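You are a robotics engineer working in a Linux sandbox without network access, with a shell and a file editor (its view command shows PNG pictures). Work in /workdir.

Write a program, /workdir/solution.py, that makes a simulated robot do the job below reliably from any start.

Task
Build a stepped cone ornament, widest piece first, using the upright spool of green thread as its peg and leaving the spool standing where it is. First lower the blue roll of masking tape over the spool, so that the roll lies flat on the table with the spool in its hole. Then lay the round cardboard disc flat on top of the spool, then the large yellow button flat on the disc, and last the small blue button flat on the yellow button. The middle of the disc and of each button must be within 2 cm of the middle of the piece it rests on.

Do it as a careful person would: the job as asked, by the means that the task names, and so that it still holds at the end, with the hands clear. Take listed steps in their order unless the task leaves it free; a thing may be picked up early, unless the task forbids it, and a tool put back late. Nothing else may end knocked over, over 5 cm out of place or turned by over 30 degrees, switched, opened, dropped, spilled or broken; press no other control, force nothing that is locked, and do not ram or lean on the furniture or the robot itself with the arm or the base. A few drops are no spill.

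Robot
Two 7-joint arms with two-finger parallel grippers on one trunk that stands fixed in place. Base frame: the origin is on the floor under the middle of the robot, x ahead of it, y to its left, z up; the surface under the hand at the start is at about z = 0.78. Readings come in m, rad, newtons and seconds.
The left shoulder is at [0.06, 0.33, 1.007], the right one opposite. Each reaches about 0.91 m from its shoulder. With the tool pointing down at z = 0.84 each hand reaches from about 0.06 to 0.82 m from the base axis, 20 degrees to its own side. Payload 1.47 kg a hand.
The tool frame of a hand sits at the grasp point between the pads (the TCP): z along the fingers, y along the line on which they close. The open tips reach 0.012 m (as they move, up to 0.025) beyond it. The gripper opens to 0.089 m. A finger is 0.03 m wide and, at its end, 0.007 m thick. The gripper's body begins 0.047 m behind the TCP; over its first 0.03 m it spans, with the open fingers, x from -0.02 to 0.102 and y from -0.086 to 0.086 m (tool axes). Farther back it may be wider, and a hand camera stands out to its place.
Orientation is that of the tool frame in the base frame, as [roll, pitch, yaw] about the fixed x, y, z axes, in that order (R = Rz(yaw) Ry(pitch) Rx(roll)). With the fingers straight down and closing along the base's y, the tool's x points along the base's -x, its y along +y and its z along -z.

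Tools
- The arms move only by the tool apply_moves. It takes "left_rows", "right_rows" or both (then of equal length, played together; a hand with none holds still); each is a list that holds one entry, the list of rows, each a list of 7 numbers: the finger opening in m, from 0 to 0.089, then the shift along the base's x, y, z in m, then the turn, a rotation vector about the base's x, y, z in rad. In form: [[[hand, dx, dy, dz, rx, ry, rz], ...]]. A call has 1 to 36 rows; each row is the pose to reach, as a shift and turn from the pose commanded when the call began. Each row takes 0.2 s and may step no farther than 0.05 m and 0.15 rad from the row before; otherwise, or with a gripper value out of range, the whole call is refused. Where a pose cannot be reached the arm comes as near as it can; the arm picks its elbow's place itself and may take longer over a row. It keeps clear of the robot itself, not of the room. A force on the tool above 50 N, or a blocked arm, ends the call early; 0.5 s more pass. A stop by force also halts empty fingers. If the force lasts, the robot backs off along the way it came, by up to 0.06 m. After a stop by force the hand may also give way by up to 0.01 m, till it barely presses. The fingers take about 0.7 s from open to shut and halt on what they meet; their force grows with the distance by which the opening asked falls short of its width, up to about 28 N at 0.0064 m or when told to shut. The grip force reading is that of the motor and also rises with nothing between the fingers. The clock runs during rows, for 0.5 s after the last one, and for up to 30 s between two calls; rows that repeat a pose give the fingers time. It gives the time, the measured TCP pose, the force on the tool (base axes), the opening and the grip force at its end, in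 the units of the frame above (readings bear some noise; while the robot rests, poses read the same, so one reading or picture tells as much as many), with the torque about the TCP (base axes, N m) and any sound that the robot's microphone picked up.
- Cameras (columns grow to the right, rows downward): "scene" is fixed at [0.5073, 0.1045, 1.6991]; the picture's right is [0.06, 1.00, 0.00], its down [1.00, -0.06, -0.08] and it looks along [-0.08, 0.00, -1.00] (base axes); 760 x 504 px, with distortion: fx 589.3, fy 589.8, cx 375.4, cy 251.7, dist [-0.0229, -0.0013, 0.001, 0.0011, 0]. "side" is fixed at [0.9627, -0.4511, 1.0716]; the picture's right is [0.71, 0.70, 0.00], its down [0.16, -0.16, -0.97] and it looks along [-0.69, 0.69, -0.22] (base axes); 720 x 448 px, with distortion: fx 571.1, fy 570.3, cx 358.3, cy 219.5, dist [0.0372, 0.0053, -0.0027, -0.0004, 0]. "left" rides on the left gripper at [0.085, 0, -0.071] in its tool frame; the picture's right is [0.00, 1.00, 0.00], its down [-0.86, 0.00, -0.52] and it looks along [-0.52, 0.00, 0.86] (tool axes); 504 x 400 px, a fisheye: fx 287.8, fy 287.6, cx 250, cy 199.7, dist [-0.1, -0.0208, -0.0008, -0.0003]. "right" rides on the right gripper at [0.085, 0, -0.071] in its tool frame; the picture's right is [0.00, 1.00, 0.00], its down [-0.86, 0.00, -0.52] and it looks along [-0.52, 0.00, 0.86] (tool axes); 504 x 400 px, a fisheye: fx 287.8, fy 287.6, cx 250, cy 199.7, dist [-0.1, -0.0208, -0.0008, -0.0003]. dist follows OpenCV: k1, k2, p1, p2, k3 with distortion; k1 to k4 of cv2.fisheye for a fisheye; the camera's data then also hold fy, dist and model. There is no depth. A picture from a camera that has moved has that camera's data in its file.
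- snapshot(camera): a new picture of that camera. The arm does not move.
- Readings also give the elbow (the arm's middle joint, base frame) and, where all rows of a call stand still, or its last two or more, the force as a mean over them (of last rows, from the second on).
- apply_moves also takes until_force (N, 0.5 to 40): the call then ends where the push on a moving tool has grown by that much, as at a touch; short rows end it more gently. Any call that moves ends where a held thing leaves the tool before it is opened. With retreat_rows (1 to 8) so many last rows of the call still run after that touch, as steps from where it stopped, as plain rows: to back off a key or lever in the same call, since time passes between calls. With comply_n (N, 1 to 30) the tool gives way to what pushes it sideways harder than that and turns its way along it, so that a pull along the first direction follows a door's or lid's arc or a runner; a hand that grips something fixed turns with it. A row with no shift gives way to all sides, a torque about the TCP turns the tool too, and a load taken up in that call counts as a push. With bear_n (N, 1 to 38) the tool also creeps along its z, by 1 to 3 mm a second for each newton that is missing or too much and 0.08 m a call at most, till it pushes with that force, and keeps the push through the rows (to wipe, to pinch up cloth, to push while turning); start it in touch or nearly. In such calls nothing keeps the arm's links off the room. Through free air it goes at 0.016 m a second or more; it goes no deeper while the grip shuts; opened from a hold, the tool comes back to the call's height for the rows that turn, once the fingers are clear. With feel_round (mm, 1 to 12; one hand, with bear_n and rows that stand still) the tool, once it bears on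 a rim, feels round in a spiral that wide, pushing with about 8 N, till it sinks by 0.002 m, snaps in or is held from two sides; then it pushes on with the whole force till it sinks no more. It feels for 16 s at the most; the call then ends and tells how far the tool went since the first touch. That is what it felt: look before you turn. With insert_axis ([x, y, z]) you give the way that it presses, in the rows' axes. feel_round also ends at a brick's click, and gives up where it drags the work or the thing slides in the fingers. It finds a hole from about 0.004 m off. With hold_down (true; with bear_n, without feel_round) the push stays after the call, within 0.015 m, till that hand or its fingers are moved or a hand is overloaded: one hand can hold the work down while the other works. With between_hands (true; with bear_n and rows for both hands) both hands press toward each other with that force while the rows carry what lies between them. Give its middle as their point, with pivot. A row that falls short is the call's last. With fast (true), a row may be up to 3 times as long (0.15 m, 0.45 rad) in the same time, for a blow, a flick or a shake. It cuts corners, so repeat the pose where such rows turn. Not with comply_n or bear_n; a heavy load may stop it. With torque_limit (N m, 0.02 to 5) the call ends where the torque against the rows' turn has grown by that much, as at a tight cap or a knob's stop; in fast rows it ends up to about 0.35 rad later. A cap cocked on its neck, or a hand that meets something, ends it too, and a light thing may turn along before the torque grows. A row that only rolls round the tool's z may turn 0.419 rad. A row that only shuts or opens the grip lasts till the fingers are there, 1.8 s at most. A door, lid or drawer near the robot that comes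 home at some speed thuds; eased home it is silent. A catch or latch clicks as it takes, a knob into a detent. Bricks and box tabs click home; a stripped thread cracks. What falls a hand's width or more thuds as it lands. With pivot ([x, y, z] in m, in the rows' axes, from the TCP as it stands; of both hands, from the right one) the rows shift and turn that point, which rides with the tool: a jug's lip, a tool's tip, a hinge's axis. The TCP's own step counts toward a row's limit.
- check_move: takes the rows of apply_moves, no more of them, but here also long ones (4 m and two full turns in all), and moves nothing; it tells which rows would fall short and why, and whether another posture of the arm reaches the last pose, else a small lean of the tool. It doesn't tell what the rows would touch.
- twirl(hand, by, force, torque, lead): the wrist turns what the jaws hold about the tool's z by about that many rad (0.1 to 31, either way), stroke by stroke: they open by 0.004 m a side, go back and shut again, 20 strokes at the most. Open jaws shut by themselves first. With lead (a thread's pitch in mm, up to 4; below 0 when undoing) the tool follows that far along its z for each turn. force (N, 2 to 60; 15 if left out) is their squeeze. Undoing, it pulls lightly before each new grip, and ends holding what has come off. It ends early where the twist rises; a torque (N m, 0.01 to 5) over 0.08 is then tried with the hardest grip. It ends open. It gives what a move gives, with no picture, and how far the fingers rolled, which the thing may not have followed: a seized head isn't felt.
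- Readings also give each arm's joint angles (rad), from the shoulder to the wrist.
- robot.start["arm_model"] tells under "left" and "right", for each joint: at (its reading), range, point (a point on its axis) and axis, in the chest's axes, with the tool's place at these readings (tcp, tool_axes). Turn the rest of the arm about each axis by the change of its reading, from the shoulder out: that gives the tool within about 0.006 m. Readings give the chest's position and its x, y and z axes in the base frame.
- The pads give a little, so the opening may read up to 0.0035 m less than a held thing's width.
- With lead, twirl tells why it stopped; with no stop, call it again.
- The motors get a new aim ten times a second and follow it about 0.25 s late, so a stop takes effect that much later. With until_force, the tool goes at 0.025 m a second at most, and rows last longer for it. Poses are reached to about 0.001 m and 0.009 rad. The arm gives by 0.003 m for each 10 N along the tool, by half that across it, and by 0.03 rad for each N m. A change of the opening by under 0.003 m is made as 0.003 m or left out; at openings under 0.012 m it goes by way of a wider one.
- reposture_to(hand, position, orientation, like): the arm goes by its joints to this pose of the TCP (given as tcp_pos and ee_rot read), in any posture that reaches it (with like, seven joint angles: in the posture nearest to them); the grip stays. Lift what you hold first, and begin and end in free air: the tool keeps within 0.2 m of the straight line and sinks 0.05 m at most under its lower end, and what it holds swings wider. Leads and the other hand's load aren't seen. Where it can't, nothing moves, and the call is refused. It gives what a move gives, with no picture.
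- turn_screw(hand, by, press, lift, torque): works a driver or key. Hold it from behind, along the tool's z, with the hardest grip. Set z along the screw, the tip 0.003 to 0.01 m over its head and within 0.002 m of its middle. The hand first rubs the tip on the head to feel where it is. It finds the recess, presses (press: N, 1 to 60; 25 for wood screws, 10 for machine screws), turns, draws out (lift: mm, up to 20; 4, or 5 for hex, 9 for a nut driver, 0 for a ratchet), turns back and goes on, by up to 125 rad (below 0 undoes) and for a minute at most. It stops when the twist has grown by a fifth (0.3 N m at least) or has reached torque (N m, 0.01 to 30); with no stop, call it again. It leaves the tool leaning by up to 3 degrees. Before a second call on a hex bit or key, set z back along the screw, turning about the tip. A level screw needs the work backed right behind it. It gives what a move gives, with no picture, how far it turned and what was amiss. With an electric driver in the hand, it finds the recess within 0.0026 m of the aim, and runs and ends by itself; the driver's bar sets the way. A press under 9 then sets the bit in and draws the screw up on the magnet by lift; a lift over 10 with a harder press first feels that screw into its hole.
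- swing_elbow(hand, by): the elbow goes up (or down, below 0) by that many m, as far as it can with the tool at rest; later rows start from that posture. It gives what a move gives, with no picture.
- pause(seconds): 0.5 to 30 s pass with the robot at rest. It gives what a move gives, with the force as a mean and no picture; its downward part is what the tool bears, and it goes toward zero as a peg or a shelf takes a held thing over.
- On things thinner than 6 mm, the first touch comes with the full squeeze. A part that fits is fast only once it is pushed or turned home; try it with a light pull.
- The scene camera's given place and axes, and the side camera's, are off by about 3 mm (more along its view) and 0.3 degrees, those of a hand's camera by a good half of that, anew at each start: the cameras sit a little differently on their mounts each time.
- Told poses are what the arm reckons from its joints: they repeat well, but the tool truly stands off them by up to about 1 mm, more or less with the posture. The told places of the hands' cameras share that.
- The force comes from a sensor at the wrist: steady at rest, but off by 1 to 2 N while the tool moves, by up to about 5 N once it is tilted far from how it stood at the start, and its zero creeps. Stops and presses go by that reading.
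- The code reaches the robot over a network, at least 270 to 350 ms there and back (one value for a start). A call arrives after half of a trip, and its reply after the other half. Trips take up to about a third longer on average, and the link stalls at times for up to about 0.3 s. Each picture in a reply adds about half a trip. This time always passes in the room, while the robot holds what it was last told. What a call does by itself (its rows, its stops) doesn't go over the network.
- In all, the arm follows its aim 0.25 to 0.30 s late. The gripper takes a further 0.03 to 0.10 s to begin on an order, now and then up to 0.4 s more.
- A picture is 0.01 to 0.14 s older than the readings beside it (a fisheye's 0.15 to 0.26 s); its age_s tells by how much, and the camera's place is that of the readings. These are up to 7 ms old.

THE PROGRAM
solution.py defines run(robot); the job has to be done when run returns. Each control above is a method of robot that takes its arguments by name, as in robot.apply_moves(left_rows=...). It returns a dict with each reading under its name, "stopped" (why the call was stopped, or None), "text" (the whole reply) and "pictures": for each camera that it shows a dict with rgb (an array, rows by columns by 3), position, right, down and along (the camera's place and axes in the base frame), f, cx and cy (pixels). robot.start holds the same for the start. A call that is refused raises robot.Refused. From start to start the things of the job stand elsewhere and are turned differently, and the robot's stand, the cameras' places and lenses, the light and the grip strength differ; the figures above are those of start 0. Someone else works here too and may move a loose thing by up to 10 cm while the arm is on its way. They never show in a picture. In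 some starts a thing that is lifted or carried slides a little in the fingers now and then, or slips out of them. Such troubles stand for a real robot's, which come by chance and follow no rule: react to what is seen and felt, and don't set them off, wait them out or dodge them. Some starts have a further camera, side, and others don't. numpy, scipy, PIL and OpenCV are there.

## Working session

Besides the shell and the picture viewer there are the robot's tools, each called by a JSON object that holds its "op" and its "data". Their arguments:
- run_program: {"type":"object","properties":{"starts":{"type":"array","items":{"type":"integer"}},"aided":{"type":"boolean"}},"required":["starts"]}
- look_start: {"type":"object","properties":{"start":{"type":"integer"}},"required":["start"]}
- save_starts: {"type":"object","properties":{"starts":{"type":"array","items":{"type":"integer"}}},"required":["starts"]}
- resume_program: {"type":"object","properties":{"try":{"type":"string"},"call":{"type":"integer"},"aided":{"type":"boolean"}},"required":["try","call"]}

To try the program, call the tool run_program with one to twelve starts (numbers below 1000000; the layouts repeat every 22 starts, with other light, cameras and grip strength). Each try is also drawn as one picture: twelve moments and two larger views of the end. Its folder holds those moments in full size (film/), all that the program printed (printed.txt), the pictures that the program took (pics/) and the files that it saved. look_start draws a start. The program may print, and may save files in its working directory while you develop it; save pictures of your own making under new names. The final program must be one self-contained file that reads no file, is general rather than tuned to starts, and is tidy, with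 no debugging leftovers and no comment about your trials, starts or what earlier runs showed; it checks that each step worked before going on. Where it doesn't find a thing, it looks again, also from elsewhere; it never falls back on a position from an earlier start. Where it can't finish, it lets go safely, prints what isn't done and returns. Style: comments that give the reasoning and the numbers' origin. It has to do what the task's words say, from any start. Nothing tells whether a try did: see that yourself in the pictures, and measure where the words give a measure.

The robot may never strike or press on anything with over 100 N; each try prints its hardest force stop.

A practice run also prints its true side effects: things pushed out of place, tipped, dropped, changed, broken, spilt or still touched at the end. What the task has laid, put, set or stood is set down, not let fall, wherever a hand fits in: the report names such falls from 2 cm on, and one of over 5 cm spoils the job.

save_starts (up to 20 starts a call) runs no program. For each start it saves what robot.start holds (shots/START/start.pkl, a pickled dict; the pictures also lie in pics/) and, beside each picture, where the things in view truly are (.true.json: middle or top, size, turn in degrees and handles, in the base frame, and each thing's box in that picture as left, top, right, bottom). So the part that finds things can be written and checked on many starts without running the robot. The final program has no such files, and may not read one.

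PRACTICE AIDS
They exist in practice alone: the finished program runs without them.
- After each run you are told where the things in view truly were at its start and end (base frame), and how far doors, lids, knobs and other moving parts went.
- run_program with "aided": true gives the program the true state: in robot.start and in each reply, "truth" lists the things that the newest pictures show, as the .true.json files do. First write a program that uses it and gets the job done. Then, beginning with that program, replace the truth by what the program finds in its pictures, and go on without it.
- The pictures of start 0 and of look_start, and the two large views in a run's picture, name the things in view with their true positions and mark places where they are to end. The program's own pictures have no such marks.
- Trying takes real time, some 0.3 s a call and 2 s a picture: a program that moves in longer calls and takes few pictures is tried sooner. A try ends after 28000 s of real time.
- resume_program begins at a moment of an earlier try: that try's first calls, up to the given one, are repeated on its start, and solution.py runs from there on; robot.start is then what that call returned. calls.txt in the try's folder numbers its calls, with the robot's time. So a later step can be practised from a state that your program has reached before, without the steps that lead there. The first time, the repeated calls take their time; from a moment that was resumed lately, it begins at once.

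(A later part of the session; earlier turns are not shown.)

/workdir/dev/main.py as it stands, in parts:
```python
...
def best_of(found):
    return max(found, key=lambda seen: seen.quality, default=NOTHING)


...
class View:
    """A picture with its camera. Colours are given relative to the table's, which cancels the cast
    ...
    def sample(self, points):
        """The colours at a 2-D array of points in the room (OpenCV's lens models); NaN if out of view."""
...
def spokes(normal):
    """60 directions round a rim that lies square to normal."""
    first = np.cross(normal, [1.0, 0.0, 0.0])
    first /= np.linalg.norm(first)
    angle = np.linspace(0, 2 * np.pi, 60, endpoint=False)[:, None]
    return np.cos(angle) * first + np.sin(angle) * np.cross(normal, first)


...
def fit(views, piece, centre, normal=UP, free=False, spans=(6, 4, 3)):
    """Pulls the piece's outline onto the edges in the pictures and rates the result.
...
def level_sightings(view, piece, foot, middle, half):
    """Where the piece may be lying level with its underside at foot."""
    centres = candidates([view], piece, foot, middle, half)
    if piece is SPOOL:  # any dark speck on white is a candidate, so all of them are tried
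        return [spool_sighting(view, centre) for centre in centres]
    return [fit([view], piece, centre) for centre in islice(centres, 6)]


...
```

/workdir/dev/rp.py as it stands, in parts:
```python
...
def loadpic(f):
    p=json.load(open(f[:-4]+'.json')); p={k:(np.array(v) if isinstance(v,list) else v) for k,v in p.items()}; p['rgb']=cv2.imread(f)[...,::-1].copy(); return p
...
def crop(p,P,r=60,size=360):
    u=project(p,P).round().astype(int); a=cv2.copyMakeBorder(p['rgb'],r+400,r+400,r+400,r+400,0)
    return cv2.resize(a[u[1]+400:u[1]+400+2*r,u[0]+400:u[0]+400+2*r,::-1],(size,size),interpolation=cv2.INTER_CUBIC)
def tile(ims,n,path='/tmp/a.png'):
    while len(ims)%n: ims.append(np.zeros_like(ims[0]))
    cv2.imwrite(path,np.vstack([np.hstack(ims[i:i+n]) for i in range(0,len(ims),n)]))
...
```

View /workdir/runs/024_start222/film.png

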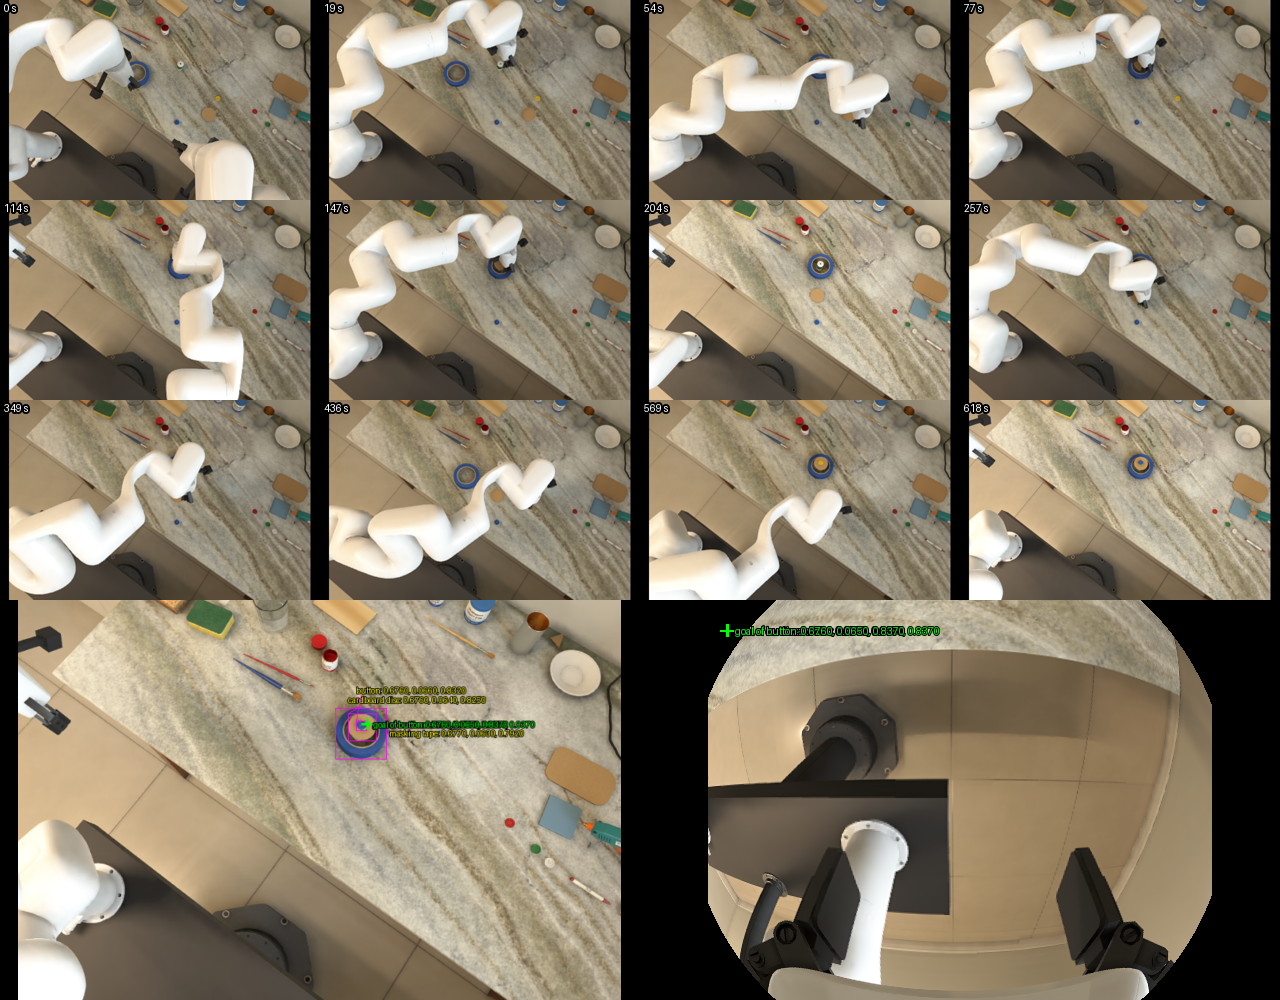

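```bash
cd /workdir/runs/024_start222 && ls && ls pics | wc -l && cat printed.txt && head -c 1500 calls.txt && ls film
```

```text
calls.txt
film
film.png
pics
printed.txt
solution.py
168
The yellow button slipped out of the fingers.
The cardboard disc slipped out of the fingers.
The yellow button slipped out of the fingers.
The yellow button slipped out of the fingers.
The ornament is built.
1 5.2 s apply_moves
2 6.9 s apply_moves
3 12.2 s apply_moves
4 13.8 s apply_moves
5 14.2 s snapshot
6 19.0 s apply_moves
7 19.4 s snapshot
8 22.0 s apply_moves
9 22.4 s snapshot
10 25.0 s apply_moves
11 27.1 s apply_moves
12 27.5 s snapshot
13 28.7 s apply_moves
14 31.6 s apply_moves
15 32.9 s apply_moves
16 35.8 s apply_moves
17 36.2 s snapshot
18 38.0 s apply_moves
19 41.6 s apply_moves
20 43.5 s apply_moves
21 44.6 s apply_moves
22 46.5 s apply_moves
23 48.6 s apply_moves
24 50.5 s apply_moves
25 50.9 s snapshot
26 54.0 s apply_moves
27 54.5 s snapshot
28 56.7 s apply_moves
29 59.5 s apply_moves
30 59.9 s snapshot
31 61.4 s apply_moves
32 63.0 s apply_moves
33 65.5 s apply_moves
34 66.6 s apply_moves
35 68.6 s apply_moves
36 71.7 s apply_moves
37 72.1 s snapshot
38 74.0 s apply_moves
39 77.1 s apply_moves
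40 78.2 s apply_moves
41 79.4 s apply_moves
42 81.3 s apply_moves
43 82.8 s apply_moves
44 83.2 s snapshot
45 87.9 s apply_moves
46 92.6 s apply_moves
47 92.9 s snapshot
48 96.3 s apply_moves
49 99.2 s apply_moves
50 99.6 s snapshot
51 100.8 s apply_moves
52 102.3 s apply_moves
53 104.8 s apply_moves
54 105.9 s apply_moves
55 107.7 s apply_moves
56 110.6 s apply_moves
57 111.0 s snapshot
58 112.6 s apply_moves
59 113.7 s apply_moves
60 115.1 s apply_moves
61 116.8 s apply_moves
62 121.6 s apply_moves
63 126.0 s apply_moves
64 126.4 s snapshot
65 129.6 s apply_moves
66 129.9 s snapshot
67 134.5 s apply_moves
68 134.9 s snapshot
69 138.2 s apply_moves
70 138.6 s snapshot
7100_0s.png
01_19s.png
02_54s.png
03_77s.png
04_114s.png
05_147s.png
06_204s.png
07_257s.png
08_349s.png
09_436s.png
10_569s.png
11_618s.png
```

```bash
cd /workdir/runs/024_start222 && ls pics | grep -v json | tr '\n' ' '; python - <<'E'
import cv2,glob,numpy as np,os
fs=sorted(f for f in glob.glob('pics/*') if not f.endswith('json'))
def sheet(fs,name):
    ims=[]
    for f in fs:
        im=cv2.resize(cv2.imread(f),(315,250))
        cv2.putText(im,os.path.basename(f)[:-4],(5,18),0,0.55,(0,0,255),2)
        ims.append(im)
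    while len(ims)%6: ims.append(np.zeros_like(ims[0]))
    cv2.imwrite(name,np.vstack([np.hstack(ims[i:i+6]) for i in range(0,len(ims),6)]))
sheet(fs[12:42],'/tmp/s222_a.png'); sheet(fs[42:72],'/tmp/s222_b.png')
E
sed -n 56,340p calls.txt | awk '{printf "%s:%s%s ", $1,$2,($4=="snapshot"?"S":"")}'
```

```text
000_left.png 000_right.png 000_scene.png 000_side.png 007_scene.png 009_left.png 012_left.png 016_left.png 022_left.png 033_left.png 036_left.png 040_left.png 049_left.png 058_left.png 062_right.png 066_right.png 075_right.png 084_left.png 087_left.png 089_left.png 092_left.png 095_left.png 108_left.png 112_left.png 127_left.png 129_left.png 131_left.png 134_left.png 136_scene.png 137_side.png 139_left.png 141_left.png 144_left.png 146_left.png 148_left.png 152_right.png 156_left.png 158_left.png 161_left.png 169_left.png 177_left.png 179_scene.png 181_left.png 183_left.png 185_left.png 186_side.png 189_left.png 191_left.png 194_right.png 198_left.png 200_left.png 202_left.png 205_left.png 219_left.png 222_left.png 225_left.png 237_left.png 239_left.png 241_left.png 243_left.png 247_left.png 260_left.png 263_left.png 275_left.png 278_left.png 292_left.png 294_left.png 297_left.png 303_left.png 311_left.png 313_left.png 316_left.png 324_left.png 331_left.png 333_left.png 337_left.png 344_left.png 351_left.png 353_left.png 357_left.png 362_left.png 365_left.png 372_left.png 380_left.png 56:110.6 57:111.0S 58:112.6 59:113.7 60:115.1 61:116.8 62:121.6 63:126.0 64:126.4S 65:129.6 66:129.9S 67:134.5 68:134.9S 69:138.2 70:138.6S 71:140.8 72:142.1 73:142.5S 74:143.8 75:145.3 76:147.4 77:148.5 78:150.3 79:153.2 80:154.2 81:155.6 82:157.2 83:158.7 84:159.1S 85:161.4 86:164.3 87:164.6S 88:165.9 89:167.4 90:169.8 91:170.9 92:172.7 93:174.8 94:178.1 95:181.1 96:182.2 97:183.4 98:185.9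 99:187.4 100:187.8S 101:190.0 102:190.3S 103:193.5 104:193.8S 105:198.4 106:198.8S 107:203.7 108:204.1S 109:204.7S 110:208.6 111:208.9S 112:212.4 113:212.8S 114:215.9 115:216.3S 116:220.9 117:221.2S 118:225.7 119:226.1S 120:229.1 121:232.7 122:233.1S 123:236.8 124:241.7 125:242.2S 126:245.4 127:245.8S 128:248.0 129:250.9 130:251.3S 131:252.6 132:254.1 133:256.7 134:257.8 135:259.6 136:262.0 137:262.4S 138:264.3 139:267.2 140:268.3 141:269.6 142:271.4 143:273.0 144:273.3S 145:277.9 146:278.3S 147:282.1 148:282.5S 149:285.7 150:286.0S 151:290.6 152:290.9S 153:291.6S 154:295.1 155:295.4S 156:298.3 157:298.7S 158:301.8 159:305.5 160:305.9S 161:309.6 162:314.6 163:315.0S 164:318.9 165:319.4S 166:321.2 167:321.6S 168:324.1 169:325.3 170:325.7S 171:327.0 172:328.4 173:330.5 174:331.6 175:333.5 176:336.1 177:339.4 178:342.4 179:343.5 180:344.8 181:347.4 182:348.9 183:349.3S 184:351.6 185:352.0S 186:354.6 187:356.7 188:357.0S 189:358.3 190:361.2 191:362.7 192:365.8 193:369.0 194:372.4 195:373.5 196:374.8 197:377.2 198:378.9 199:379.2S 200:381.7 201:382.1S 202:384.4 203:384.8S 204:387.4 205:387.8S 206:392.2 207:395.1 208:395.5S 209:396.7 210:398.2 211:400.8 212:401.8 213:403.6 214:407.3 215:409.9 216:410.9 217:412.2 218:414.3 219:415.8 220:416.2S 221:419.2 222:422.1 223:422.5S 224:423.8 225:425.3 226:428.2 227:430.1 228:431.9 229:433.8 230:435.0 231:436.3 232:438.0 233:439.4 234:439.8S 235:442.2 236:445.1 237:445.5S 238:446.8 239:448.2 240:451.0 241:452.1 242:454.2 243:456.4 244:459.7 245:462.9 246:464.0 247:465.3 248:467.7 249:469.3 250:469.6S 251:472.6 252:472.9S 253:475.3 254:477.4 255:477.7S 256:479.0 257:481.9 258:483.2 259:486.1 260:486.4S 261:488.3 262:491.6 263:494.3 264:495.4 265:496.7 266:499.0 267:500.9 268:501.2S 269:503.6 270:504.0S 271:506.2 272:509.1 273:509.7S 274:511.0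 275:512.4 276:515.1 277:516.2 278:518.3 279:520.6 280:521.0S 281:522.8 282:525.8 283:526.9 284:528.3 285:530.2 286:531.7 287:532.0S 288:534.6 289:534.9S 290:537.4 291:540.3 292:540.6S 293:541.9 294:543.4 295:546.1 296:547.2 297:549.2 298:551.9 299:552.2S 300:554.1 301:557.1 302:558.2 303:559.5 304:561.2 305:562.7 306:563.1S 307:566.1 308:566.4S 309:569.0 310:571.9 311:572.3S 312:573.6 313:574.9 314:577.0 315:578.4 316:578.8S 317:581.8 318:584.7 319:585.1S 320:586.4 321:587.9 322:590.7 323:591.8 324:593.6 325:596.8 326:597.2S 327:599.2 328:602.5 329:603.6 330:604.9 331:606.6 332:608.1 333:608.5S 334:609.8 335:610.9 336:615.2 337:616.3 338:617.4 
```

View /tmp/s222_a.png

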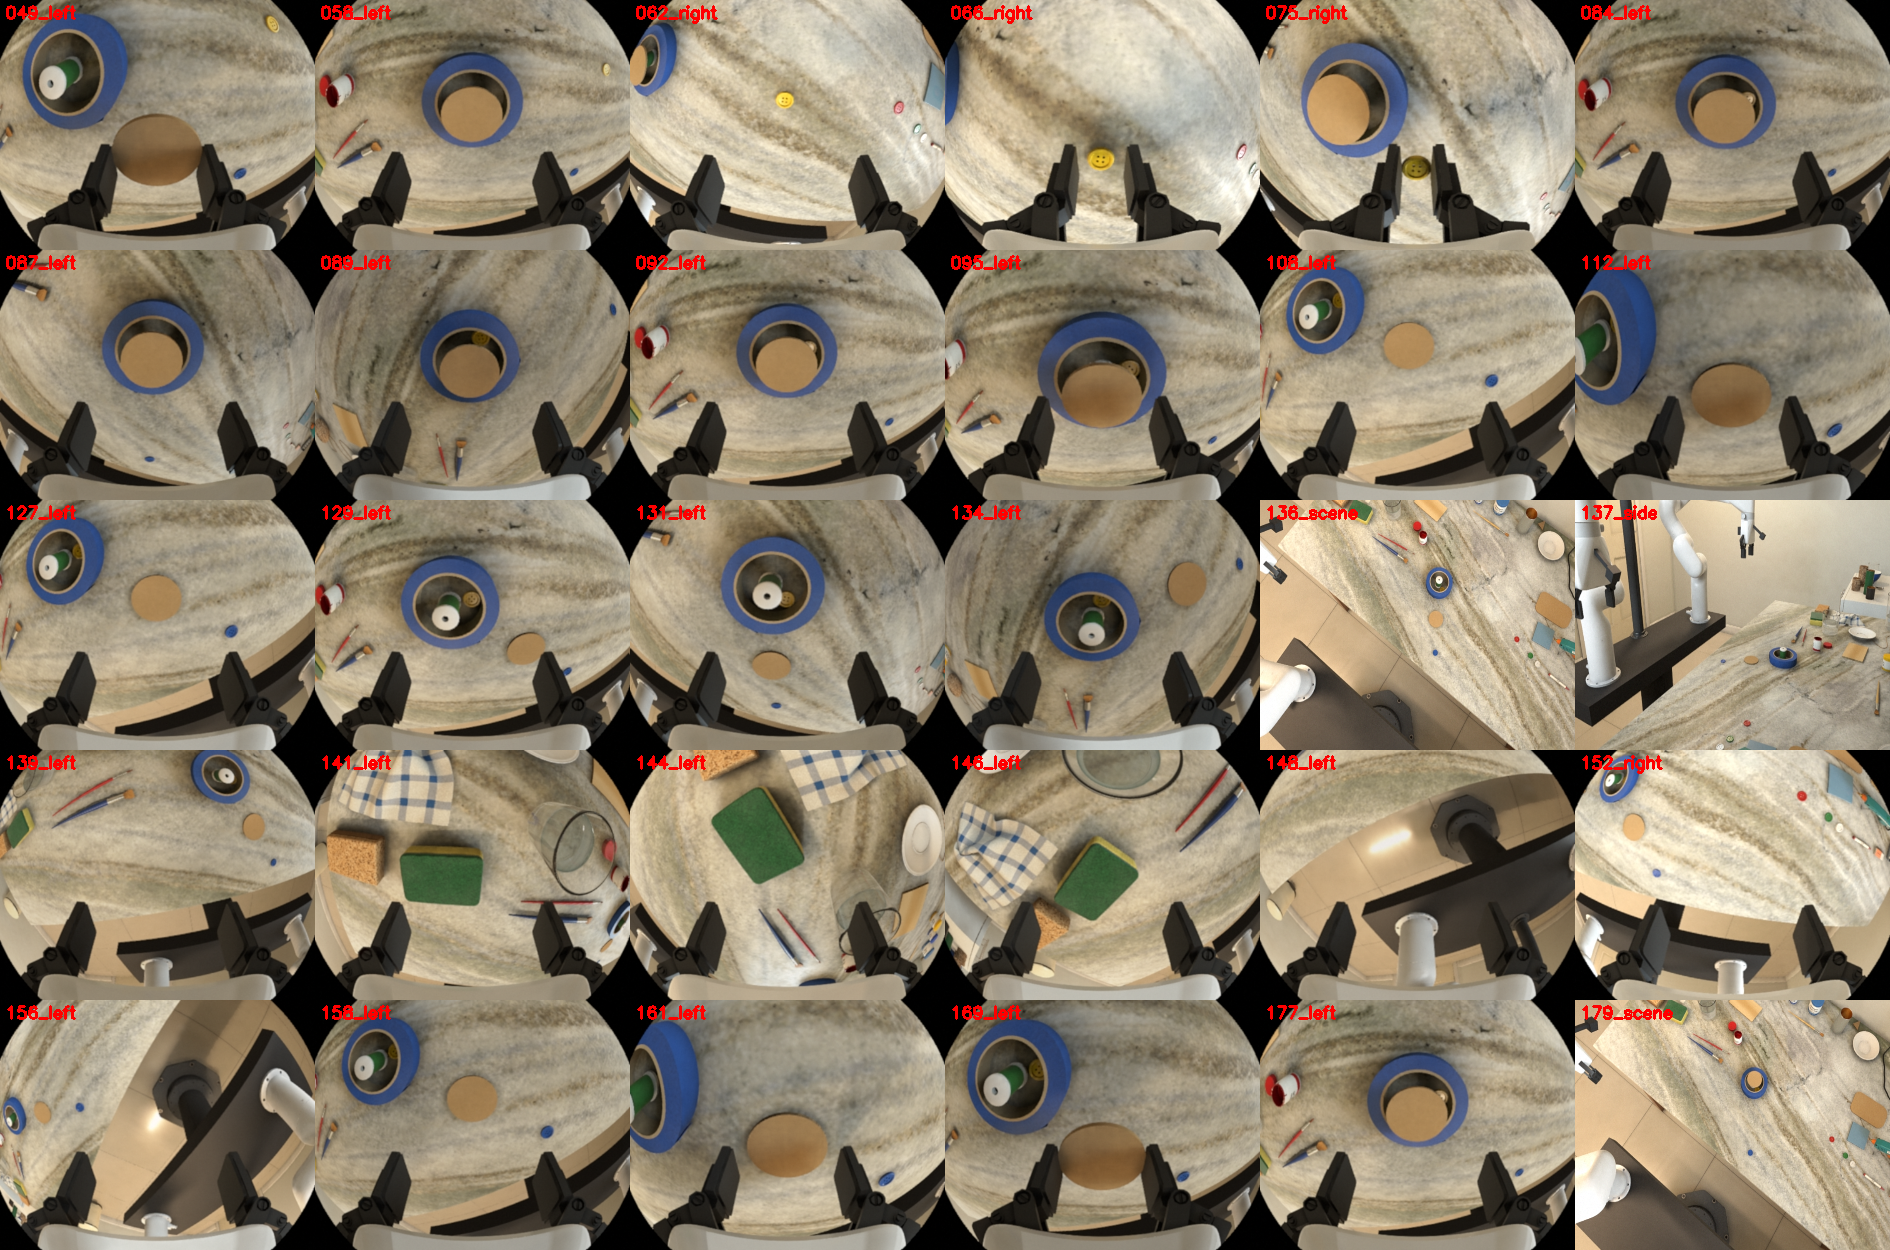

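```bash
cd /workdir && cat dev/rp.py | head -60; cat runs/024_start222/pics/129_left.json
```

```text
"""pictures of a run, keyed by call number, with the truth logged beside them"""
import sys,glob,re,json,cv2,numpy as np; sys.path.insert(0,'/workdir/dev')
from common import project
def loadpic(f):
    p=json.load(open(f[:-4]+'.json')); p={k:(np.array(v) if isinstance(v,list) else v) for k,v in p.items()}; p['rgb']=cv2.imread(f)[...,::-1].copy(); return p
def runpics(run):
    d='/workdir/runs/'+run
    fs=[f for f in sorted(glob.glob(d+'/pics/*.png'),key=lambda f:int(f.split('/')[-1].split('_')[0])) if not f.split('/')[-1].startswith('000')]
    L=open(d+'/trace.txt').read().split('\n'); out={}; k=0
    for i,l in enumerate(L):
        m=re.match(r'\s+#(\d+) picture (\w+)',l)
        if m and k<len(fs):
            T=[(a,np.array([float(x) for x in b.split()]),c) for a,b,c in re.findall(r'(\w+) \[([^\]]+)\] t(\w+)',L[i+1])] if 'truth' in L[i+1] else []
            nxt=next((x for x in L[i+1:i+3] if 'truth' not in x),'')
            out[int(m.group(1))]=dict(file=fs[k],cam=m.group(2),truth=T,next=nxt.strip()); k+=1
    return out
def crop(p,P,r=60,size=360):
    u=project(p,P).round().astype(int); a=cv2.copyMakeBorder(p['rgb'],r+400,r+400,r+400,r+400,0)
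    return cv2.resize(a[u[1]+400:u[1]+400+2*r,u[0]+400:u[0]+400+2*r,::-1],(size,size),interpolation=cv2.INTER_CUBIC)
def tile(ims,n,path='/tmp/a.png'):
    while len(ims)%n: ims.append(np.zeros_like(ims[0]))
    cv2.imwrite(path,np.vstack([np.hstack(ims[i:i+n]) for i in range(0,len(ims),n)]))
if __name__=='__main__':
    ims=[]
    for a in sys.argv[1:]:
        run,ns=a.split(':'); R=runpics(run)
        for n in ns.split(','): 
            im=cv2.resize(loadpic(R[int(n)]['file'])['rgb'][...,::-1],(504,400)); cv2.putText(im,f'{run[4:]} #{n}',(5,20),0,0.6,(0,255,0),2); ims.append(im)
    tile(ims,min(3,len(ims)))
{"position": [0.7427, 0.002, 0.981], "right": [-0.4349, -0.9005, 0.0024], "down": [-0.7715, 0.374, 0.5148], "along": [-0.4644, 0.2221, -0.8574], "f": 287.8, "cx": 250.0, "cy": 199.7, "fy": 287.6, "dist": [-0.1, -0.0208, -0.0008, -0.0003], "model": "fisheye", "age_s": 0.195}
```

```bash
cd /workdir && cat > /tmp/q.py <<'E'
import sys; sys.path.insert(0,'dev')
import numpy as np, main as M
from rp import *
d='runs/024_start222/pics/'
tc=M.View(loadpic(d+'000_left.png')).table_colour
print(tc)
ims=[]
for n in ['084','089','092','095','108','127','129','131','134','158','169','177']:
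    p=loadpic(d+n+'_left.png'); v=M.View(p,tc)
    mid=np.array([0.675,0.065,0.78])
    f=M.level_sightings(v,M.YELLOW,0.78,mid,0.04)
    b=M.best_of(f)
    c=np.array([0.675,0.040,0.782])
    if b.quality>0.3: c=b.centre
    g=M.fit([v],M.YELLOW,c)
    s=v.sample(g.centre+np.array([0,0,.002])+np.linspace(.004,.009,4)[:,None,None]*M.spokes(M.UP)).reshape(-1,3)
    r,gr,bl=np.log(s).T
    print(n,len(f),round(b.quality,2),b.centre.round(4),'direct',round(g.quality,2),g.centre.round(4),'u',np.percentile(r-gr,[20,50,80]).round(2),'v',np.percentile(bl-gr,[20,50,80]).round(2),'g',np.percentile(gr,[20,50,80]).round(2))
    ims.append(crop(p,c,40,300))
tile(ims,6)
E
python /tmp/q.py
```

```text
[157.68536  146.68106  125.217545]
084 0 0.0 [0.52 0.   0.78] direct 0.0 [0.6694 0.0413 0.782 ] u [0.12 0.16 0.17] v [-0.27 -0.26 -0.2 ] g [-0.16 -0.14 -0.13]
089 6 0.78 [0.6665 0.0382 0.782 ] direct 0.8 [0.6665 0.0383 0.782 ] u [0.19 0.23 0.25] v [-1.67 -1.39 -0.8 ] g [-0.92 -0.87 -0.78]
092 2 0.08 [0.6492 0.0345 0.782 ] direct 0.0 [0.671  0.0399 0.782 ] u [0.12 0.16 0.16] v [-0.27 -0.26 -0.19] g [-0.16 -0.1  -0.09]
095 1 0.08 [0.6489 0.0317 0.782 ] direct 0.02 [0.6704 0.0403 0.782 ] u [0.14 0.15 0.16] v [-0.39 -0.27 -0.23] g [-0.61 -0.35 -0.21]
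108 3 0.47 [0.6683 0.0386 0.782 ] direct 0.45 [0.6684 0.0386 0.782 ] u [0.08 0.19 0.22] v [-1.69 -0.89 -0.12] g [-0.71 -0.62 -0.22]
127 4 0.49 [0.668  0.0389 0.782 ] direct 0.45 [0.668 0.039 0.782] u [0.08 0.19 0.22] v [-1.59 -0.91 -0.15] g [-0.75 -0.64 -0.3 ]
129 3 0.13 [0.6474 0.039  0.782 ] direct 0.07 [0.6723 0.0376 0.782 ] u [0.13 0.15 0.18] v [-0.56 -0.39 -0.32] g [-0.8  -0.4  -0.27]
131 5 0.21 [0.6429 0.0361 0.782 ] direct 0.01 [0.6759 0.0381 0.782 ] u [0.07 0.16 0.18] v [-0.53 -0.41 -0.13] g [-1.02 -0.66 -0.37]
134 4 0.67 [0.667  0.0392 0.782 ] direct 0.64 [0.6669 0.0391 0.782 ] u [0.14 0.19 0.2 ] v [-1.27 -0.88 -0.44] g [-0.92 -0.83 -0.62]
158 4 0.4 [0.6676 0.0387 0.782 ] direct 0.42 [0.6677 0.0389 0.782 ] u [0.05 0.18 0.2 ] v [-1.7  -0.92 -0.07] g [-0.99 -0.9  -0.4 ]
169 4 0.6 [0.6676 0.0382 0.782 ] direct 0.58 [0.6675 0.0381 0.782 ] u [0.09 0.16 0.2 ] v [-1.34 -1.01 -0.23] g [-0.92 -0.82 -0.49]
177 2 0.04 [0.6473 0.0244 0.782 ] direct 0.0 [0.6687 0.0416 0.782 ] u [0.13 0.16 0.16] v [-0.26 -0.25 -0.21] g [-0.07 -0.06 -0.05]
```

View /tmp/a.png

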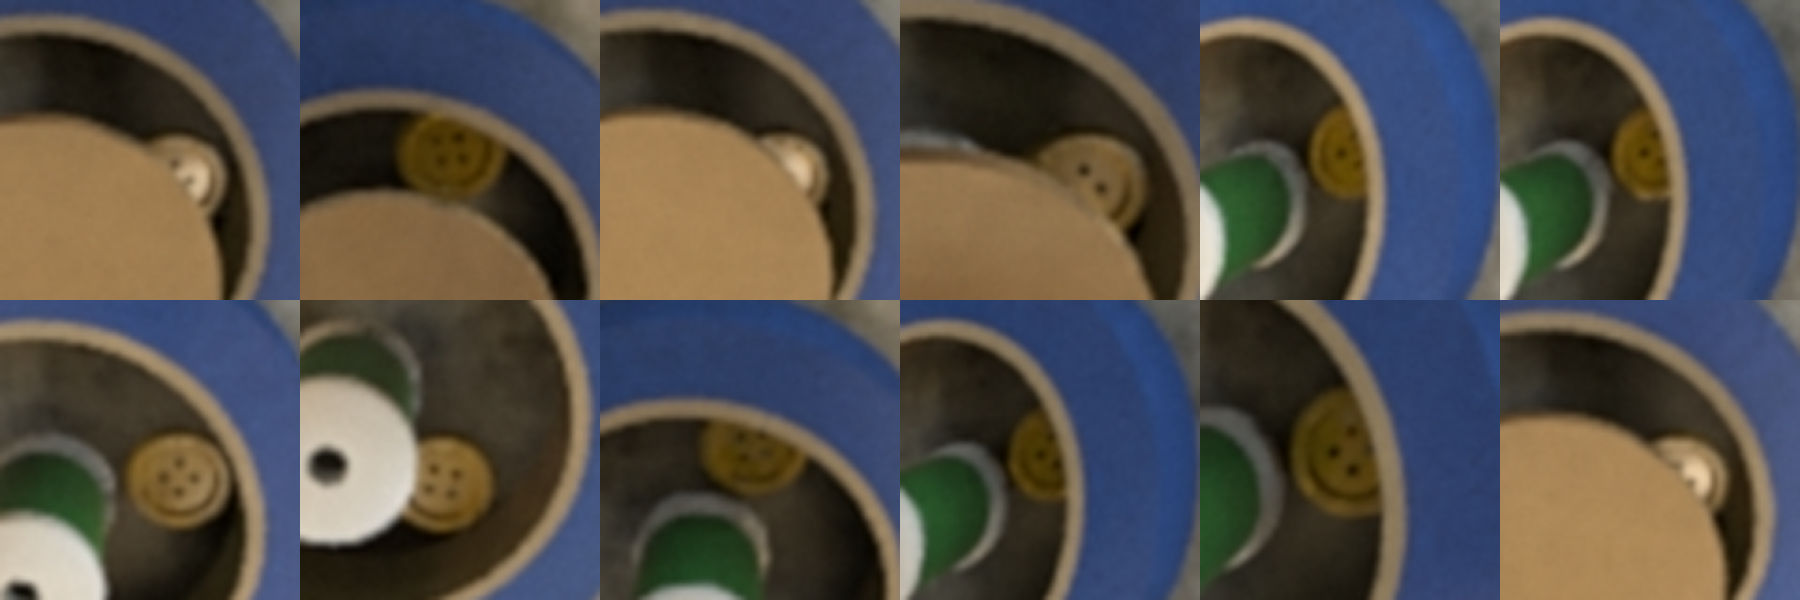

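{"op": "run_program", "data": {"starts": [231,232,233,234,235,236,237,238,239,240,241]}}

```text
start 231: the program ran to its end; ended at 165 s after 89 calls; force stops 0; side effects: none; picture: runs/025_start231/film.png
truly, at the start (base frame, m): masking tape middle [0.543, 0.215, 0.792], turned -71.0 degrees; marble table top [0.785, 0.0, 0.78], turned -90.0 degrees; cardboard disc middle [0.473, -0.135, 0.782], turned -45.0 degrees; thread spool middle [0.632, 0.068, 0.801], turned -90.0 degrees; button middle [0.631, -0.166, 0.782], turned 54.0 degrees; button middle [0.441, 0.039, 0.782], turned -13.0 degrees; button middle [0.695, -0.262, 0.782], turned -90.0 degrees; button middle [0.678, -0.335, 0.782], turned 51.0 degrees; button middle [0.669, -0.372, 0.782], turned 98.0 degrees
truly, at the end (base frame, m): masking tape middle [0.633, 0.067, 0.792], turned -82.0 degrees; marble table top [0.785, 0.0, 0.78], turned -90.0 degrees; cardboard disc middle [0.633, 0.068, 0.825], turned -21.0 degrees; thread spool middle [0.632, 0.068, 0.801], turned -90.0 degrees; button middle [0.632, 0.07, 0.829], turned 73.0 degrees; button middle [0.633, 0.071, 0.832], turned 0.0 degrees
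truly, parts that move: loaded hot glue stick slides from 0 (shut) to 46 (open) mm: 0 at the start, 0 to 0 on the way, 0 at the end
The ornament is built.

start 232: the program ran to its end; ended at 201 s after 99 calls; force stops 0; side effects: none; picture: runs/025_start232/film.png
truly, at the start (base frame, m): masking tape middle [0.63, 0.148, 0.792], turned 94.0 degrees; marble table top [0.735, 0.0, 0.78], turned -90.0 degrees; cardboard disc middle [0.473, -0.089, 0.782], turned 62.0 degrees; thread spool middle [0.608, -0.052, 0.801], turned -90.0 degrees; button middle [0.498, 0.005, 0.782], turned -66.0 degrees; button middle [0.478, 0.041, 0.782], turned -76.0 degrees; button middle [0.645, -0.262, 0.782], turned -90.0 degrees; button middle [0.628, -0.335, 0.782], turned 51.0 degrees; button middle [0.619, -0.372, 0.782], turned 98.0 degrees; wide blue brush middle [0.615, 0.37, 0.786], turned -88.0 degrees; thin red brush middle [0.65, 0.36, 0.783], turned -82.0 degrees; crayon middle [0.615, -0.47, 0.784], turned -90.0 degrees; drip tile middle [0.72, -0.345, 0.783], turned -82.0 degrees; red paint pot middle [0.73, 0.27, 0.802], turned -90.0 degrees; hot glue gun middle [0.72, -0.47, 0.832], turned 90.0 degrees
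truly, at the end (base frame, m): masking tape middle [0.609, -0.053, 0.792], turned 86.0 degrees; marble table top [0.735, 0.0, 0.78], turned -90.0 degrees; cardboard disc middle [0.61, -0.052, 0.825], turned 58.0 degrees; thread spool middle [0.608, -0.052, 0.801], turned -90.0 degrees; button middle [0.61, -0.05, 0.829], turned -62.0 degrees; button middle [0.612, -0.052, 0.832], turned -90.0 degrees; crayon middle [0.615, -0.47, 0.784], turned -90.0 degrees; eraser middle [0.62, -0.57, 0.786], turned -90.0 degrees; button middle [0.619, -0.372, 0.782], turned 98.0 degrees; wide blue brush middle [0.615, 0.37, 0.786], turned -88.0 degrees; button middle [0.628, -0.335, 0.782], turned 51.0 degrees
truly, parts that move: loaded hot glue stick slides from 0 (shut) to 46 (open) mm: 0 at the start, 0 to 0 on the way, 0 at the end; glue gun trigger turns from 0 (shut) to 24 (open) degrees: -0 at the start, -0 to -0 on the way, -0 at the end
The ornament is built.

start 233: the program ran to its end; ended at 152 s after 87 calls; force stops 0; side effects: none; picture: runs/025_start233/film.png
truly, at the start (base frame, m): masking tape middle [0.518, 0.195, 0.792], turned 132.0 degrees; marble table top [0.785, 0.05, 0.78], turned -90.0 degrees; cardboard disc middle [0.562, -0.014, 0.782], turned -22.0 degrees; thread spool middle [0.699, 0.077, 0.801], turned -90.0 degrees; button middle [0.533, -0.081, 0.782], turned 25.0 degrees; button middle [0.45, 0.052, 0.782], turned -107.0 degrees; button middle [0.695, -0.212, 0.782], turned -90.0 degrees; button middle [0.678, -0.285, 0.782], turned 51.0 degrees; button middle [0.669, -0.322, 0.782], turned 98.0 degrees; wide blue brush middle [0.665, 0.42, 0.786], turned -88.0 degrees; crayon middle [0.665, -0.42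, 0.784], turned -90.0 degrees; thin red brush middle [0.7, 0.41, 0.783], turned -82.0 degrees; drip tile middle [0.77, -0.295, 0.783], turned -82.0 degrees; red paint pot middle [0.78, 0.32, 0.802], turned -90.0 degrees
truly, at the end (base frame, m): masking tape middle [0.698, 0.076, 0.792], turned 129.0 degrees; marble table top [0.785, 0.05, 0.78], turned -90.0 degrees; cardboard disc middle [0.702, 0.077, 0.825], turned -10.0 degrees; thread spool middle [0.699, 0.077, 0.801], turned -90.0 degrees; button middle [0.703, 0.079, 0.829], turned 45.0 degrees; button middle [0.705, 0.081, 0.832], turned -95.0 degrees
The ornament is built.

start 234: the program ran to its end; ended at 203 s after 114 calls; force stops 0; side effects: none; picture: runs/025_start234/film.png
truly, at the start (base frame, m): masking tape middle [0.51, 0.111, 0.792], turned -175.0 degrees; marble table top [0.735, 0.05, 0.78], turned -90.0 degrees; cardboard disc middle [0.387, 0.008, 0.782], turned -173.0 degrees; thread spool middle [0.692, 0.089, 0.801], turned -90.0 degrees; button middle [0.557, -0.026, 0.782], turned -4.0 degrees; button middle [0.571, 0.247, 0.782], turned 171.0 degrees; wide blue brush middle [0.615, 0.42, 0.786], turned -88.0 degrees; button middle [0.645, -0.212, 0.782], turned -90.0 degrees; button middle [0.628, -0.285, 0.782], turned 51.0 degrees; button middle [0.619, -0.322, 0.782], turned 98.0 degrees; thin red brush middle [0.65, 0.41, 0.783], turned -82.0 degrees
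truly, at the end (base frame, m): masking tape middle [0.692, 0.09, 0.792], turned -167.0 degrees; marble table top [0.735, 0.05, 0.78], turned -90.0 degrees; cardboard disc middle [0.693, 0.089, 0.825], turned -157.0 degrees; thread spool middle [0.692, 0.089, 0.801], turned -90.0 degrees; button middle [0.693, 0.089, 0.829], turned 10.0 degrees; button middle [0.693, 0.089, 0.832], turned 97.0 degrees; eraser middle [0.62, -0.52, 0.786], turned -90.0 degrees; crayon middle [0.615, -0.42, 0.784], turned -90.0 degrees; wide blue brush middle [0.615, 0.42, 0.786], turned -88.0 degrees; button middle [0.619, -0.322, 0.782], turned 98.0 degrees; thin red brush middle [0.65, 0.41, 0.783], turned -82.0 degrees
truly, parts that move: loaded hot glue stick slides from 0 (shut) to 46 (open) mm: 0 at the start, 0 to 0 on the way, 0 at the end
The blue button slipped out of the fingers.
The ornament is built.

start 235: the program ran to its end; ended at 239 s after 133 calls; force stops 0; side effects: none; picture: runs/025_start235/film.png
truly, at the start (base frame, m): masking tape middle [0.549, 0.311, 0.792], turned 50.0 degrees; marble table top [0.785, 0.0, 0.78], turned -90.0 degrees; cardboard disc middle [0.552, -0.116, 0.782], turned 17.0 degrees; thread spool middle [0.718, 0.082, 0.801], turned -90.0 degrees; button middle [0.582, -0.211, 0.782], turned -158.0 degrees; button middle [0.51, 0.004, 0.782], turned 82.0 degrees; button middle [0.695, -0.262, 0.782], turned -90.0 degrees; button middle [0.678, -0.335, 0.782], turned 51.0 degrees; button middle [0.669, -0.372, 0.782], turned 98.0 degrees; drip tile middle [0.77, -0.345, 0.783], turned -82.0 degrees
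truly, at the end (base frame, m): masking tape middle [0.717, 0.081, 0.792], turned 19.0 degrees; marble table top [0.785, 0.0, 0.78], turned -90.0 degrees; cardboard disc middle [0.719, 0.082, 0.825], turned -13.0 degrees; thread spool middle [0.718, 0.082, 0.801], turned -90.0 degrees; button middle [0.719, 0.082, 0.829], turned -110.0 degrees; button middle [0.719, 0.083, 0.832], turned 108.0 degrees
truly, parts that move: glue gun trigger turns from 0 (shut) to 24 (open) degrees: -0 at the start, -0 to -0 on the way, -0 at the end; loaded hot glue stick slides from 0 (shut) to 46 (open) mm: 0 at the start, 0 to 0 on the way, 0 at the end
The cardboard disc slipped out of the fingers.
The cardboard disc slipped out of the fingers.
The yellow button slipped out of the fingers.
The ornament is built.

start 236: the program ran to its end; ended at 180 s after 105 calls; force stops 0; side effects: none; picture: runs/025_start236/film.png
truly, at the start (base frame, m): masking tape middle [0.491, 0.269, 0.792], turned 158.0 degrees; marble table top [0.785, 0.0, 0.78], turned -90.0 degrees; cardboard disc middle [0.493, -0.112, 0.782], turned 155.0 degrees; thread spool middle [0.746, 0.086, 0.801], turned -90.0 degrees; button middle [0.576, -0.07, 0.782], turned -170.0 degrees; button middle [0.477, 0.023, 0.782], turned 138.0 degrees; wide blue brush middle [0.665, 0.37, 0.786], turned -88.0 degrees; button middle [0.695, -0.262, 0.782], turned -90.0 degrees; button middle [0.678, -0.335, 0.782], turned 51.0 degrees; thin red brush middle [0.7, 0.36, 0.783], turned -82.0 degrees; button middle [0.669, -0.372, 0.782], turned 98.0 degrees; red paint pot middle [0.78, 0.27, 0.802], turned -90.0 degrees
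truly, at the end (base frame, m): masking tape middle [0.745, 0.084, 0.792], turned 126.0 degrees; marble table top [0.785, 0.0, 0.78], turned -90.0 degrees; cardboard disc middle [0.736, 0.066, 0.808], turned 167.0 degrees; thread spool middle [0.747, 0.087, 0.801], turned -90.0 degrees; button middle [0.719, 0.049, 0.807], turned -139.0 degrees; button middle [0.477, 0.023, 0.782], turned 138.0 degrees
truly, parts that move: glue gun trigger turns from 0 (shut) to 24 (open) degrees: -0 at the start, -0 to -0 on the way, -0 at the end; loaded hot glue stick slides from 0 (shut) to 46 (open) mm: 0 at the start, 0 to 0 on the way, 0 at the end
The yellow button slipped out of the fingers.
Stopped, as the cardboard disc can't be found. Not in place: cardboard disc, yellow button, blue button

start 237: the program ran to its end; ended at 179 s after 91 calls; force stops 0; side effects: none; picture: runs/025_start237/film.png
truly, at the start (base frame, m): masking tape middle [0.64, 0.105, 0.792], turned -174.0 degrees; marble table top [0.735, 0.0, 0.78], turned -90.0 degrees; cardboard disc middle [0.436, -0.122, 0.782], turned -166.0 degrees; thread spool middle [0.55, 0.026, 0.801], turned -90.0 degrees; button middle [0.56, -0.139, 0.782], turned -41.0 degrees; button middle [0.346, 0.07, 0.782], turned -23.0 degrees; button middle [0.645, -0.262, 0.782], turned -90.0 degrees; button middle [0.628, -0.335, 0.782], turned 51.0 degrees; button middle [0.619, -0.372, 0.782], turned 98.0 degrees; crayon middle [0.615, -0.47, 0.784], turned -90.0 degrees; wide blue brush middle [0.615, 0.37, 0.786], turned -88.0 degrees
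truly, at the end (base frame, m): masking tape middle [0.549, 0.025, 0.792], turned 177.0 degrees; marble table top [0.735, 0.0, 0.78], turned -90.0 degrees; cardboard disc middle [0.551, 0.026, 0.825], turned -148.0 degrees; thread spool middle [0.55, 0.026, 0.801], turned -90.0 degrees; button middle [0.55, 0.026, 0.829], turned -25.0 degrees; button middle [0.551, 0.025, 0.832], turned -41.0 degrees; crayon middle [0.615, -0.47, 0.784], turned -90.0 degrees; eraser middle [0.62, -0.57, 0.786], turned -90.0 degrees; wide blue brush middle [0.615, 0.37, 0.786], turned -88.0 degrees; button middle [0.619, -0.372, 0.782], turned 98.0 degrees; button middle [0.628, -0.335, 0.782], turned 51.0 degrees; sponge middle [0.66, 0.57, 0.796]
truly, parts that move: loaded hot glue stick slides from 0 (shut) to 46 (open) mm: 0 at the start, 0 to 0 on the way, 0 at the end; glue gun trigger turns from 0 (shut) to 24 (open) degrees: -0 at the start, -0 to -0 on the way, -0 at the end
The ornament is built.

start 238: the program ran to its end; ended at 212 s after 113 calls; force stops 0; side effects: none; picture: runs/025_start238/film.png
truly, at the start (base frame, m): masking tape middle [0.517, 0.211, 0.792], turned -180.0 degrees; marble table top [0.785, -0.1, 0.78], turned -90.0 degrees; cardboard disc middle [0.574, -0.122, 0.782], turned 59.0 degrees; thread spool middle [0.457, -0.149, 0.801], turned -90.0 degrees; button middle [0.599, -0.193, 0.782], turned -78.0 degrees; button middle [0.576, -0.021, 0.782], turned 13.0 degrees; wide blue brush middle [0.665, 0.27, 0.786], turned -88.0 degrees
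truly, at the end (base frame, m): masking tape middle [0.46, -0.149, 0.792], turned 150.0 degrees; marble table top [0.785, -0.1, 0.78], turned -90.0 degrees; cardboard disc middle [0.457, -0.149, 0.825], turned 61.0 degrees; thread spool middle [0.457, -0.149, 0.801], turned -90.0 degrees; button middle [0.457, -0.148, 0.829], turned -68.0 degrees; button middle [0.457, -0.148, 0.832], turned -4.0 degrees
The roll of tape slipped out of the fingers.
The roll of tape slipped out of the fingers.
The ornament is built.

start 239: the program ran to its end; ended at 176 s after 98 calls; force stops 0; side effects: none; picture: runs/025_start239/film.png
truly, at the start (base frame, m): masking tape middle [0.286, 0.119, 0.792], turned 1.0 degrees; marble table top [0.585, -0.1, 0.78], turned -90.0 degrees; cardboard disc middle [0.355, -0.131, 0.782], turned 20.0 degrees; thread spool middle [0.652, -0.054, 0.801], turned -90.0 degrees; button middle [0.326, -0.074, 0.782], turned 82.0 degrees; button middle [0.443, -0.021, 0.782], turned -84.0 degrees; red paint pot middle [0.58, 0.17, 0.802], turned -90.0 degrees; wide blue brush middle [0.465, 0.27, 0.786], turned -88.0 degrees; thin red brush middle [0.5, 0.26, 0.783], turned -82.0 degrees; red paint cap middle [0.615, 0.225, 0.785], turned -90.0 degrees; button middle [0.495, -0.362, 0.782], turned -90.0 degrees; brush water glass middle [0.6, 0.35, 0.826], turned -90.0 degrees; button middle [0.478, -0.435, 0.782], turned 51.0 degrees; plywood base middle [0.73, 0.23, 0.783], turned -95.0 degrees; button middle [0.469, -0.472, 0.782], turned 98.0 degrees; drip tile middle [0.57, -0.445, 0.783], turned -82.0 degrees
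truly, at the end (base frame, m): masking tape middle [0.653, -0.054, 0.792], turned -37.0 degrees; marble table top [0.585, -0.1, 0.78], turned -90.0 degrees; cardboard disc middle [0.653, -0.052, 0.825], turned -20.0 degrees; thread spool middle [0.652, -0.054, 0.801], turned -90.0 degrees; button middle [0.654, -0.052, 0.829], turned 64.0 degrees; button middle [0.656, -0.051, 0.832], turned -103.0 degrees; button middle [0.469, -0.472, 0.782], turned 98.0 degrees; crayon middle [0.465, -0.57, 0.784], turned -90.0 degrees; button middle [0.478, -0.435, 0.782], turned 51.0 degrees; sponge middle [0.51, 0.47, 0.796]; loaded hot glue stick middle [0.57, -0.617, 0.884], slid to 0.0 (shut 0.0, open 0.046); button middle [0.495, -0.362, 0.782], turned -90.0 degrees; sanding block middle [0.51, 0.61, 0.795], turned -90.0 degrees; hot glue gun middle [0.57, -0.57, 0.832], turned 90.0 degrees; eraser middle [0.47, -0.67, 0.786], turned -90.0 degrees; glue gun trigger middle [0.57, -0.564, 0.815], turned to -0.0 degrees (shut 0.0, open 24.0)
truly, parts that move: loaded hot glue stick slides from 0 (shut) to 46 (open) mm: 0 at the start, 0 to 0 on the way, 0 at the end; glue gun trigger turns from 0 (shut) to 24 (open) degrees: -0 at the start, -0 to -0 on the way, -0 at the end
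The roll of tape slipped out of the fingers.
The cardboard disc slipped out of the fingers.
The ornament is built.

start 240: the program ran to its end; ended at 194 s after 109 calls; force stops 0; side effects: none; picture: runs/025_start240/film.png
truly, at the start (base frame, m): masking tape middle [0.514, 0.238, 0.792], turned 86.0 degrees; marble table top [0.735, 0.05, 0.78], turned -90.0 degrees; cardboard disc middle [0.522, -0.05, 0.782], turned 112.0 degrees; thread spool middle [0.663, 0.017, 0.801], turned -90.0 degrees; button middle [0.487, 0.016, 0.782], turned -7.0 degrees; button middle [0.486, 0.105, 0.782], turned -172.0 degrees; button middle [0.645, -0.212, 0.782], turned -90.0 degrees; button middle [0.628, -0.285, 0.782], turned 51.0 degrees; button middle [0.619, -0.322, 0.782], turned 98.0 degrees; drip tile middle [0.72, -0.295, 0.783], turned -82.0 degrees; crayon middle [0.615, -0.42, 0.784], turned -90.0 degrees; wide blue brush middle [0.615, 0.42, 0.786], turned -88.0 degrees; thin red brush middle [0.65, 0.41, 0.783], turned -82.0 degrees; hot glue gun middle [0.72, -0.42, 0.832], turned 90.0 degrees; glue gun trigger middle [0.72, -0.414, 0.815], turned to -0.0 degrees (shut 0.0, open 24.0)
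truly, at the end (base frame, m): masking tape middle [0.664, 0.015, 0.792], turned 69.0 degrees; marble table top [0.735, 0.05, 0.78], turned -90.0 degrees; cardboard disc middle [0.664, 0.016, 0.825], turned 125.0 degrees; thread spool middle [0.663, 0.017, 0.801], turned -90.0 degrees; button middle [0.665, 0.017, 0.829], turned -28.0 degrees; button middle [0.665, 0.016, 0.832], turned 180.0 degrees; eraser middle [0.62, -0.52, 0.786], turned -90.0 degrees; crayon middle [0.615, -0.42, 0.784], turned -90.0 degrees; wide blue brush middle [0.615, 0.42, 0.786], turned -88.0 degrees; thin red brush middle [0.65, 0.41, 0.783], turned -82.0 degrees; button middle [0.619, -0.322, 0.782], turned 98.0 degrees
truly, parts that move: glue gun trigger turns from 0 (shut) to 24 (open) degrees: -0 at the start, -0 to -0 on the way, -0 at the end; loaded hot glue stick slides from 0 (shut) to 46 (open) mm: 0 at the start, 0 to 0 on the way, 0 at the end
The cardboard disc slipped out of the fingers.
The ornament is built.

start 241: the program ran to its end; ended at 153 s after 87 calls; force stops 0; side effects: none; picture: runs/025_start241/film.png
truly, at the start (base frame, m): masking tape middle [0.728, 0.193, 0.792], turned 163.0 degrees; marble table top [0.735, 0.05, 0.78], turned -90.0 degrees; cardboard disc middle [0.406, -0.102, 0.782], turned 158.0 degrees; thread spool middle [0.585, 0.057, 0.801], turned -90.0 degrees; button middle [0.453, -0.013, 0.782], turned 88.0 degrees; button middle [0.4, 0.028, 0.782], turned -89.0 degrees; wide blue brush middle [0.615, 0.42, 0.786], turned -88.0 degrees; button middle [0.645, -0.212, 0.782], turned -90.0 degrees; thin red brush middle [0.65, 0.41, 0.783], turned -82.0 degrees
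truly, at the end (base frame, m): masking tape middle [0.585, 0.057, 0.792], turned 149.0 degrees; marble table top [0.735, 0.05, 0.78], turned -90.0 degrees; cardboard disc middle [0.587, 0.057, 0.825], turned -179.0 degrees; thread spool middle [0.585, 0.057, 0.801], turned -90.0 degrees; button middle [0.587, 0.058, 0.829], turned 101.0 degrees; button middle [0.588, 0.059, 0.832], turned -77.0 degrees; eraser middle [0.62, -0.52, 0.786], turned -90.0 degrees; crayon middle [0.615, -0.42, 0.784], turned -90.0 degrees; wide blue brush middle [0.615, 0.42, 0.786], turned -88.0 degrees; button middle [0.619, -0.322, 0.782], turned 98.0 degrees; thin red brush middle [0.65, 0.41, 0.783], turned -82.0 degrees
truly, parts that move: loaded hot glue stick slides from 0 (shut) to 46 (open) mm: 0 at the start, 0 to 0 on the way, 0 at the end
The ornament is built.
```

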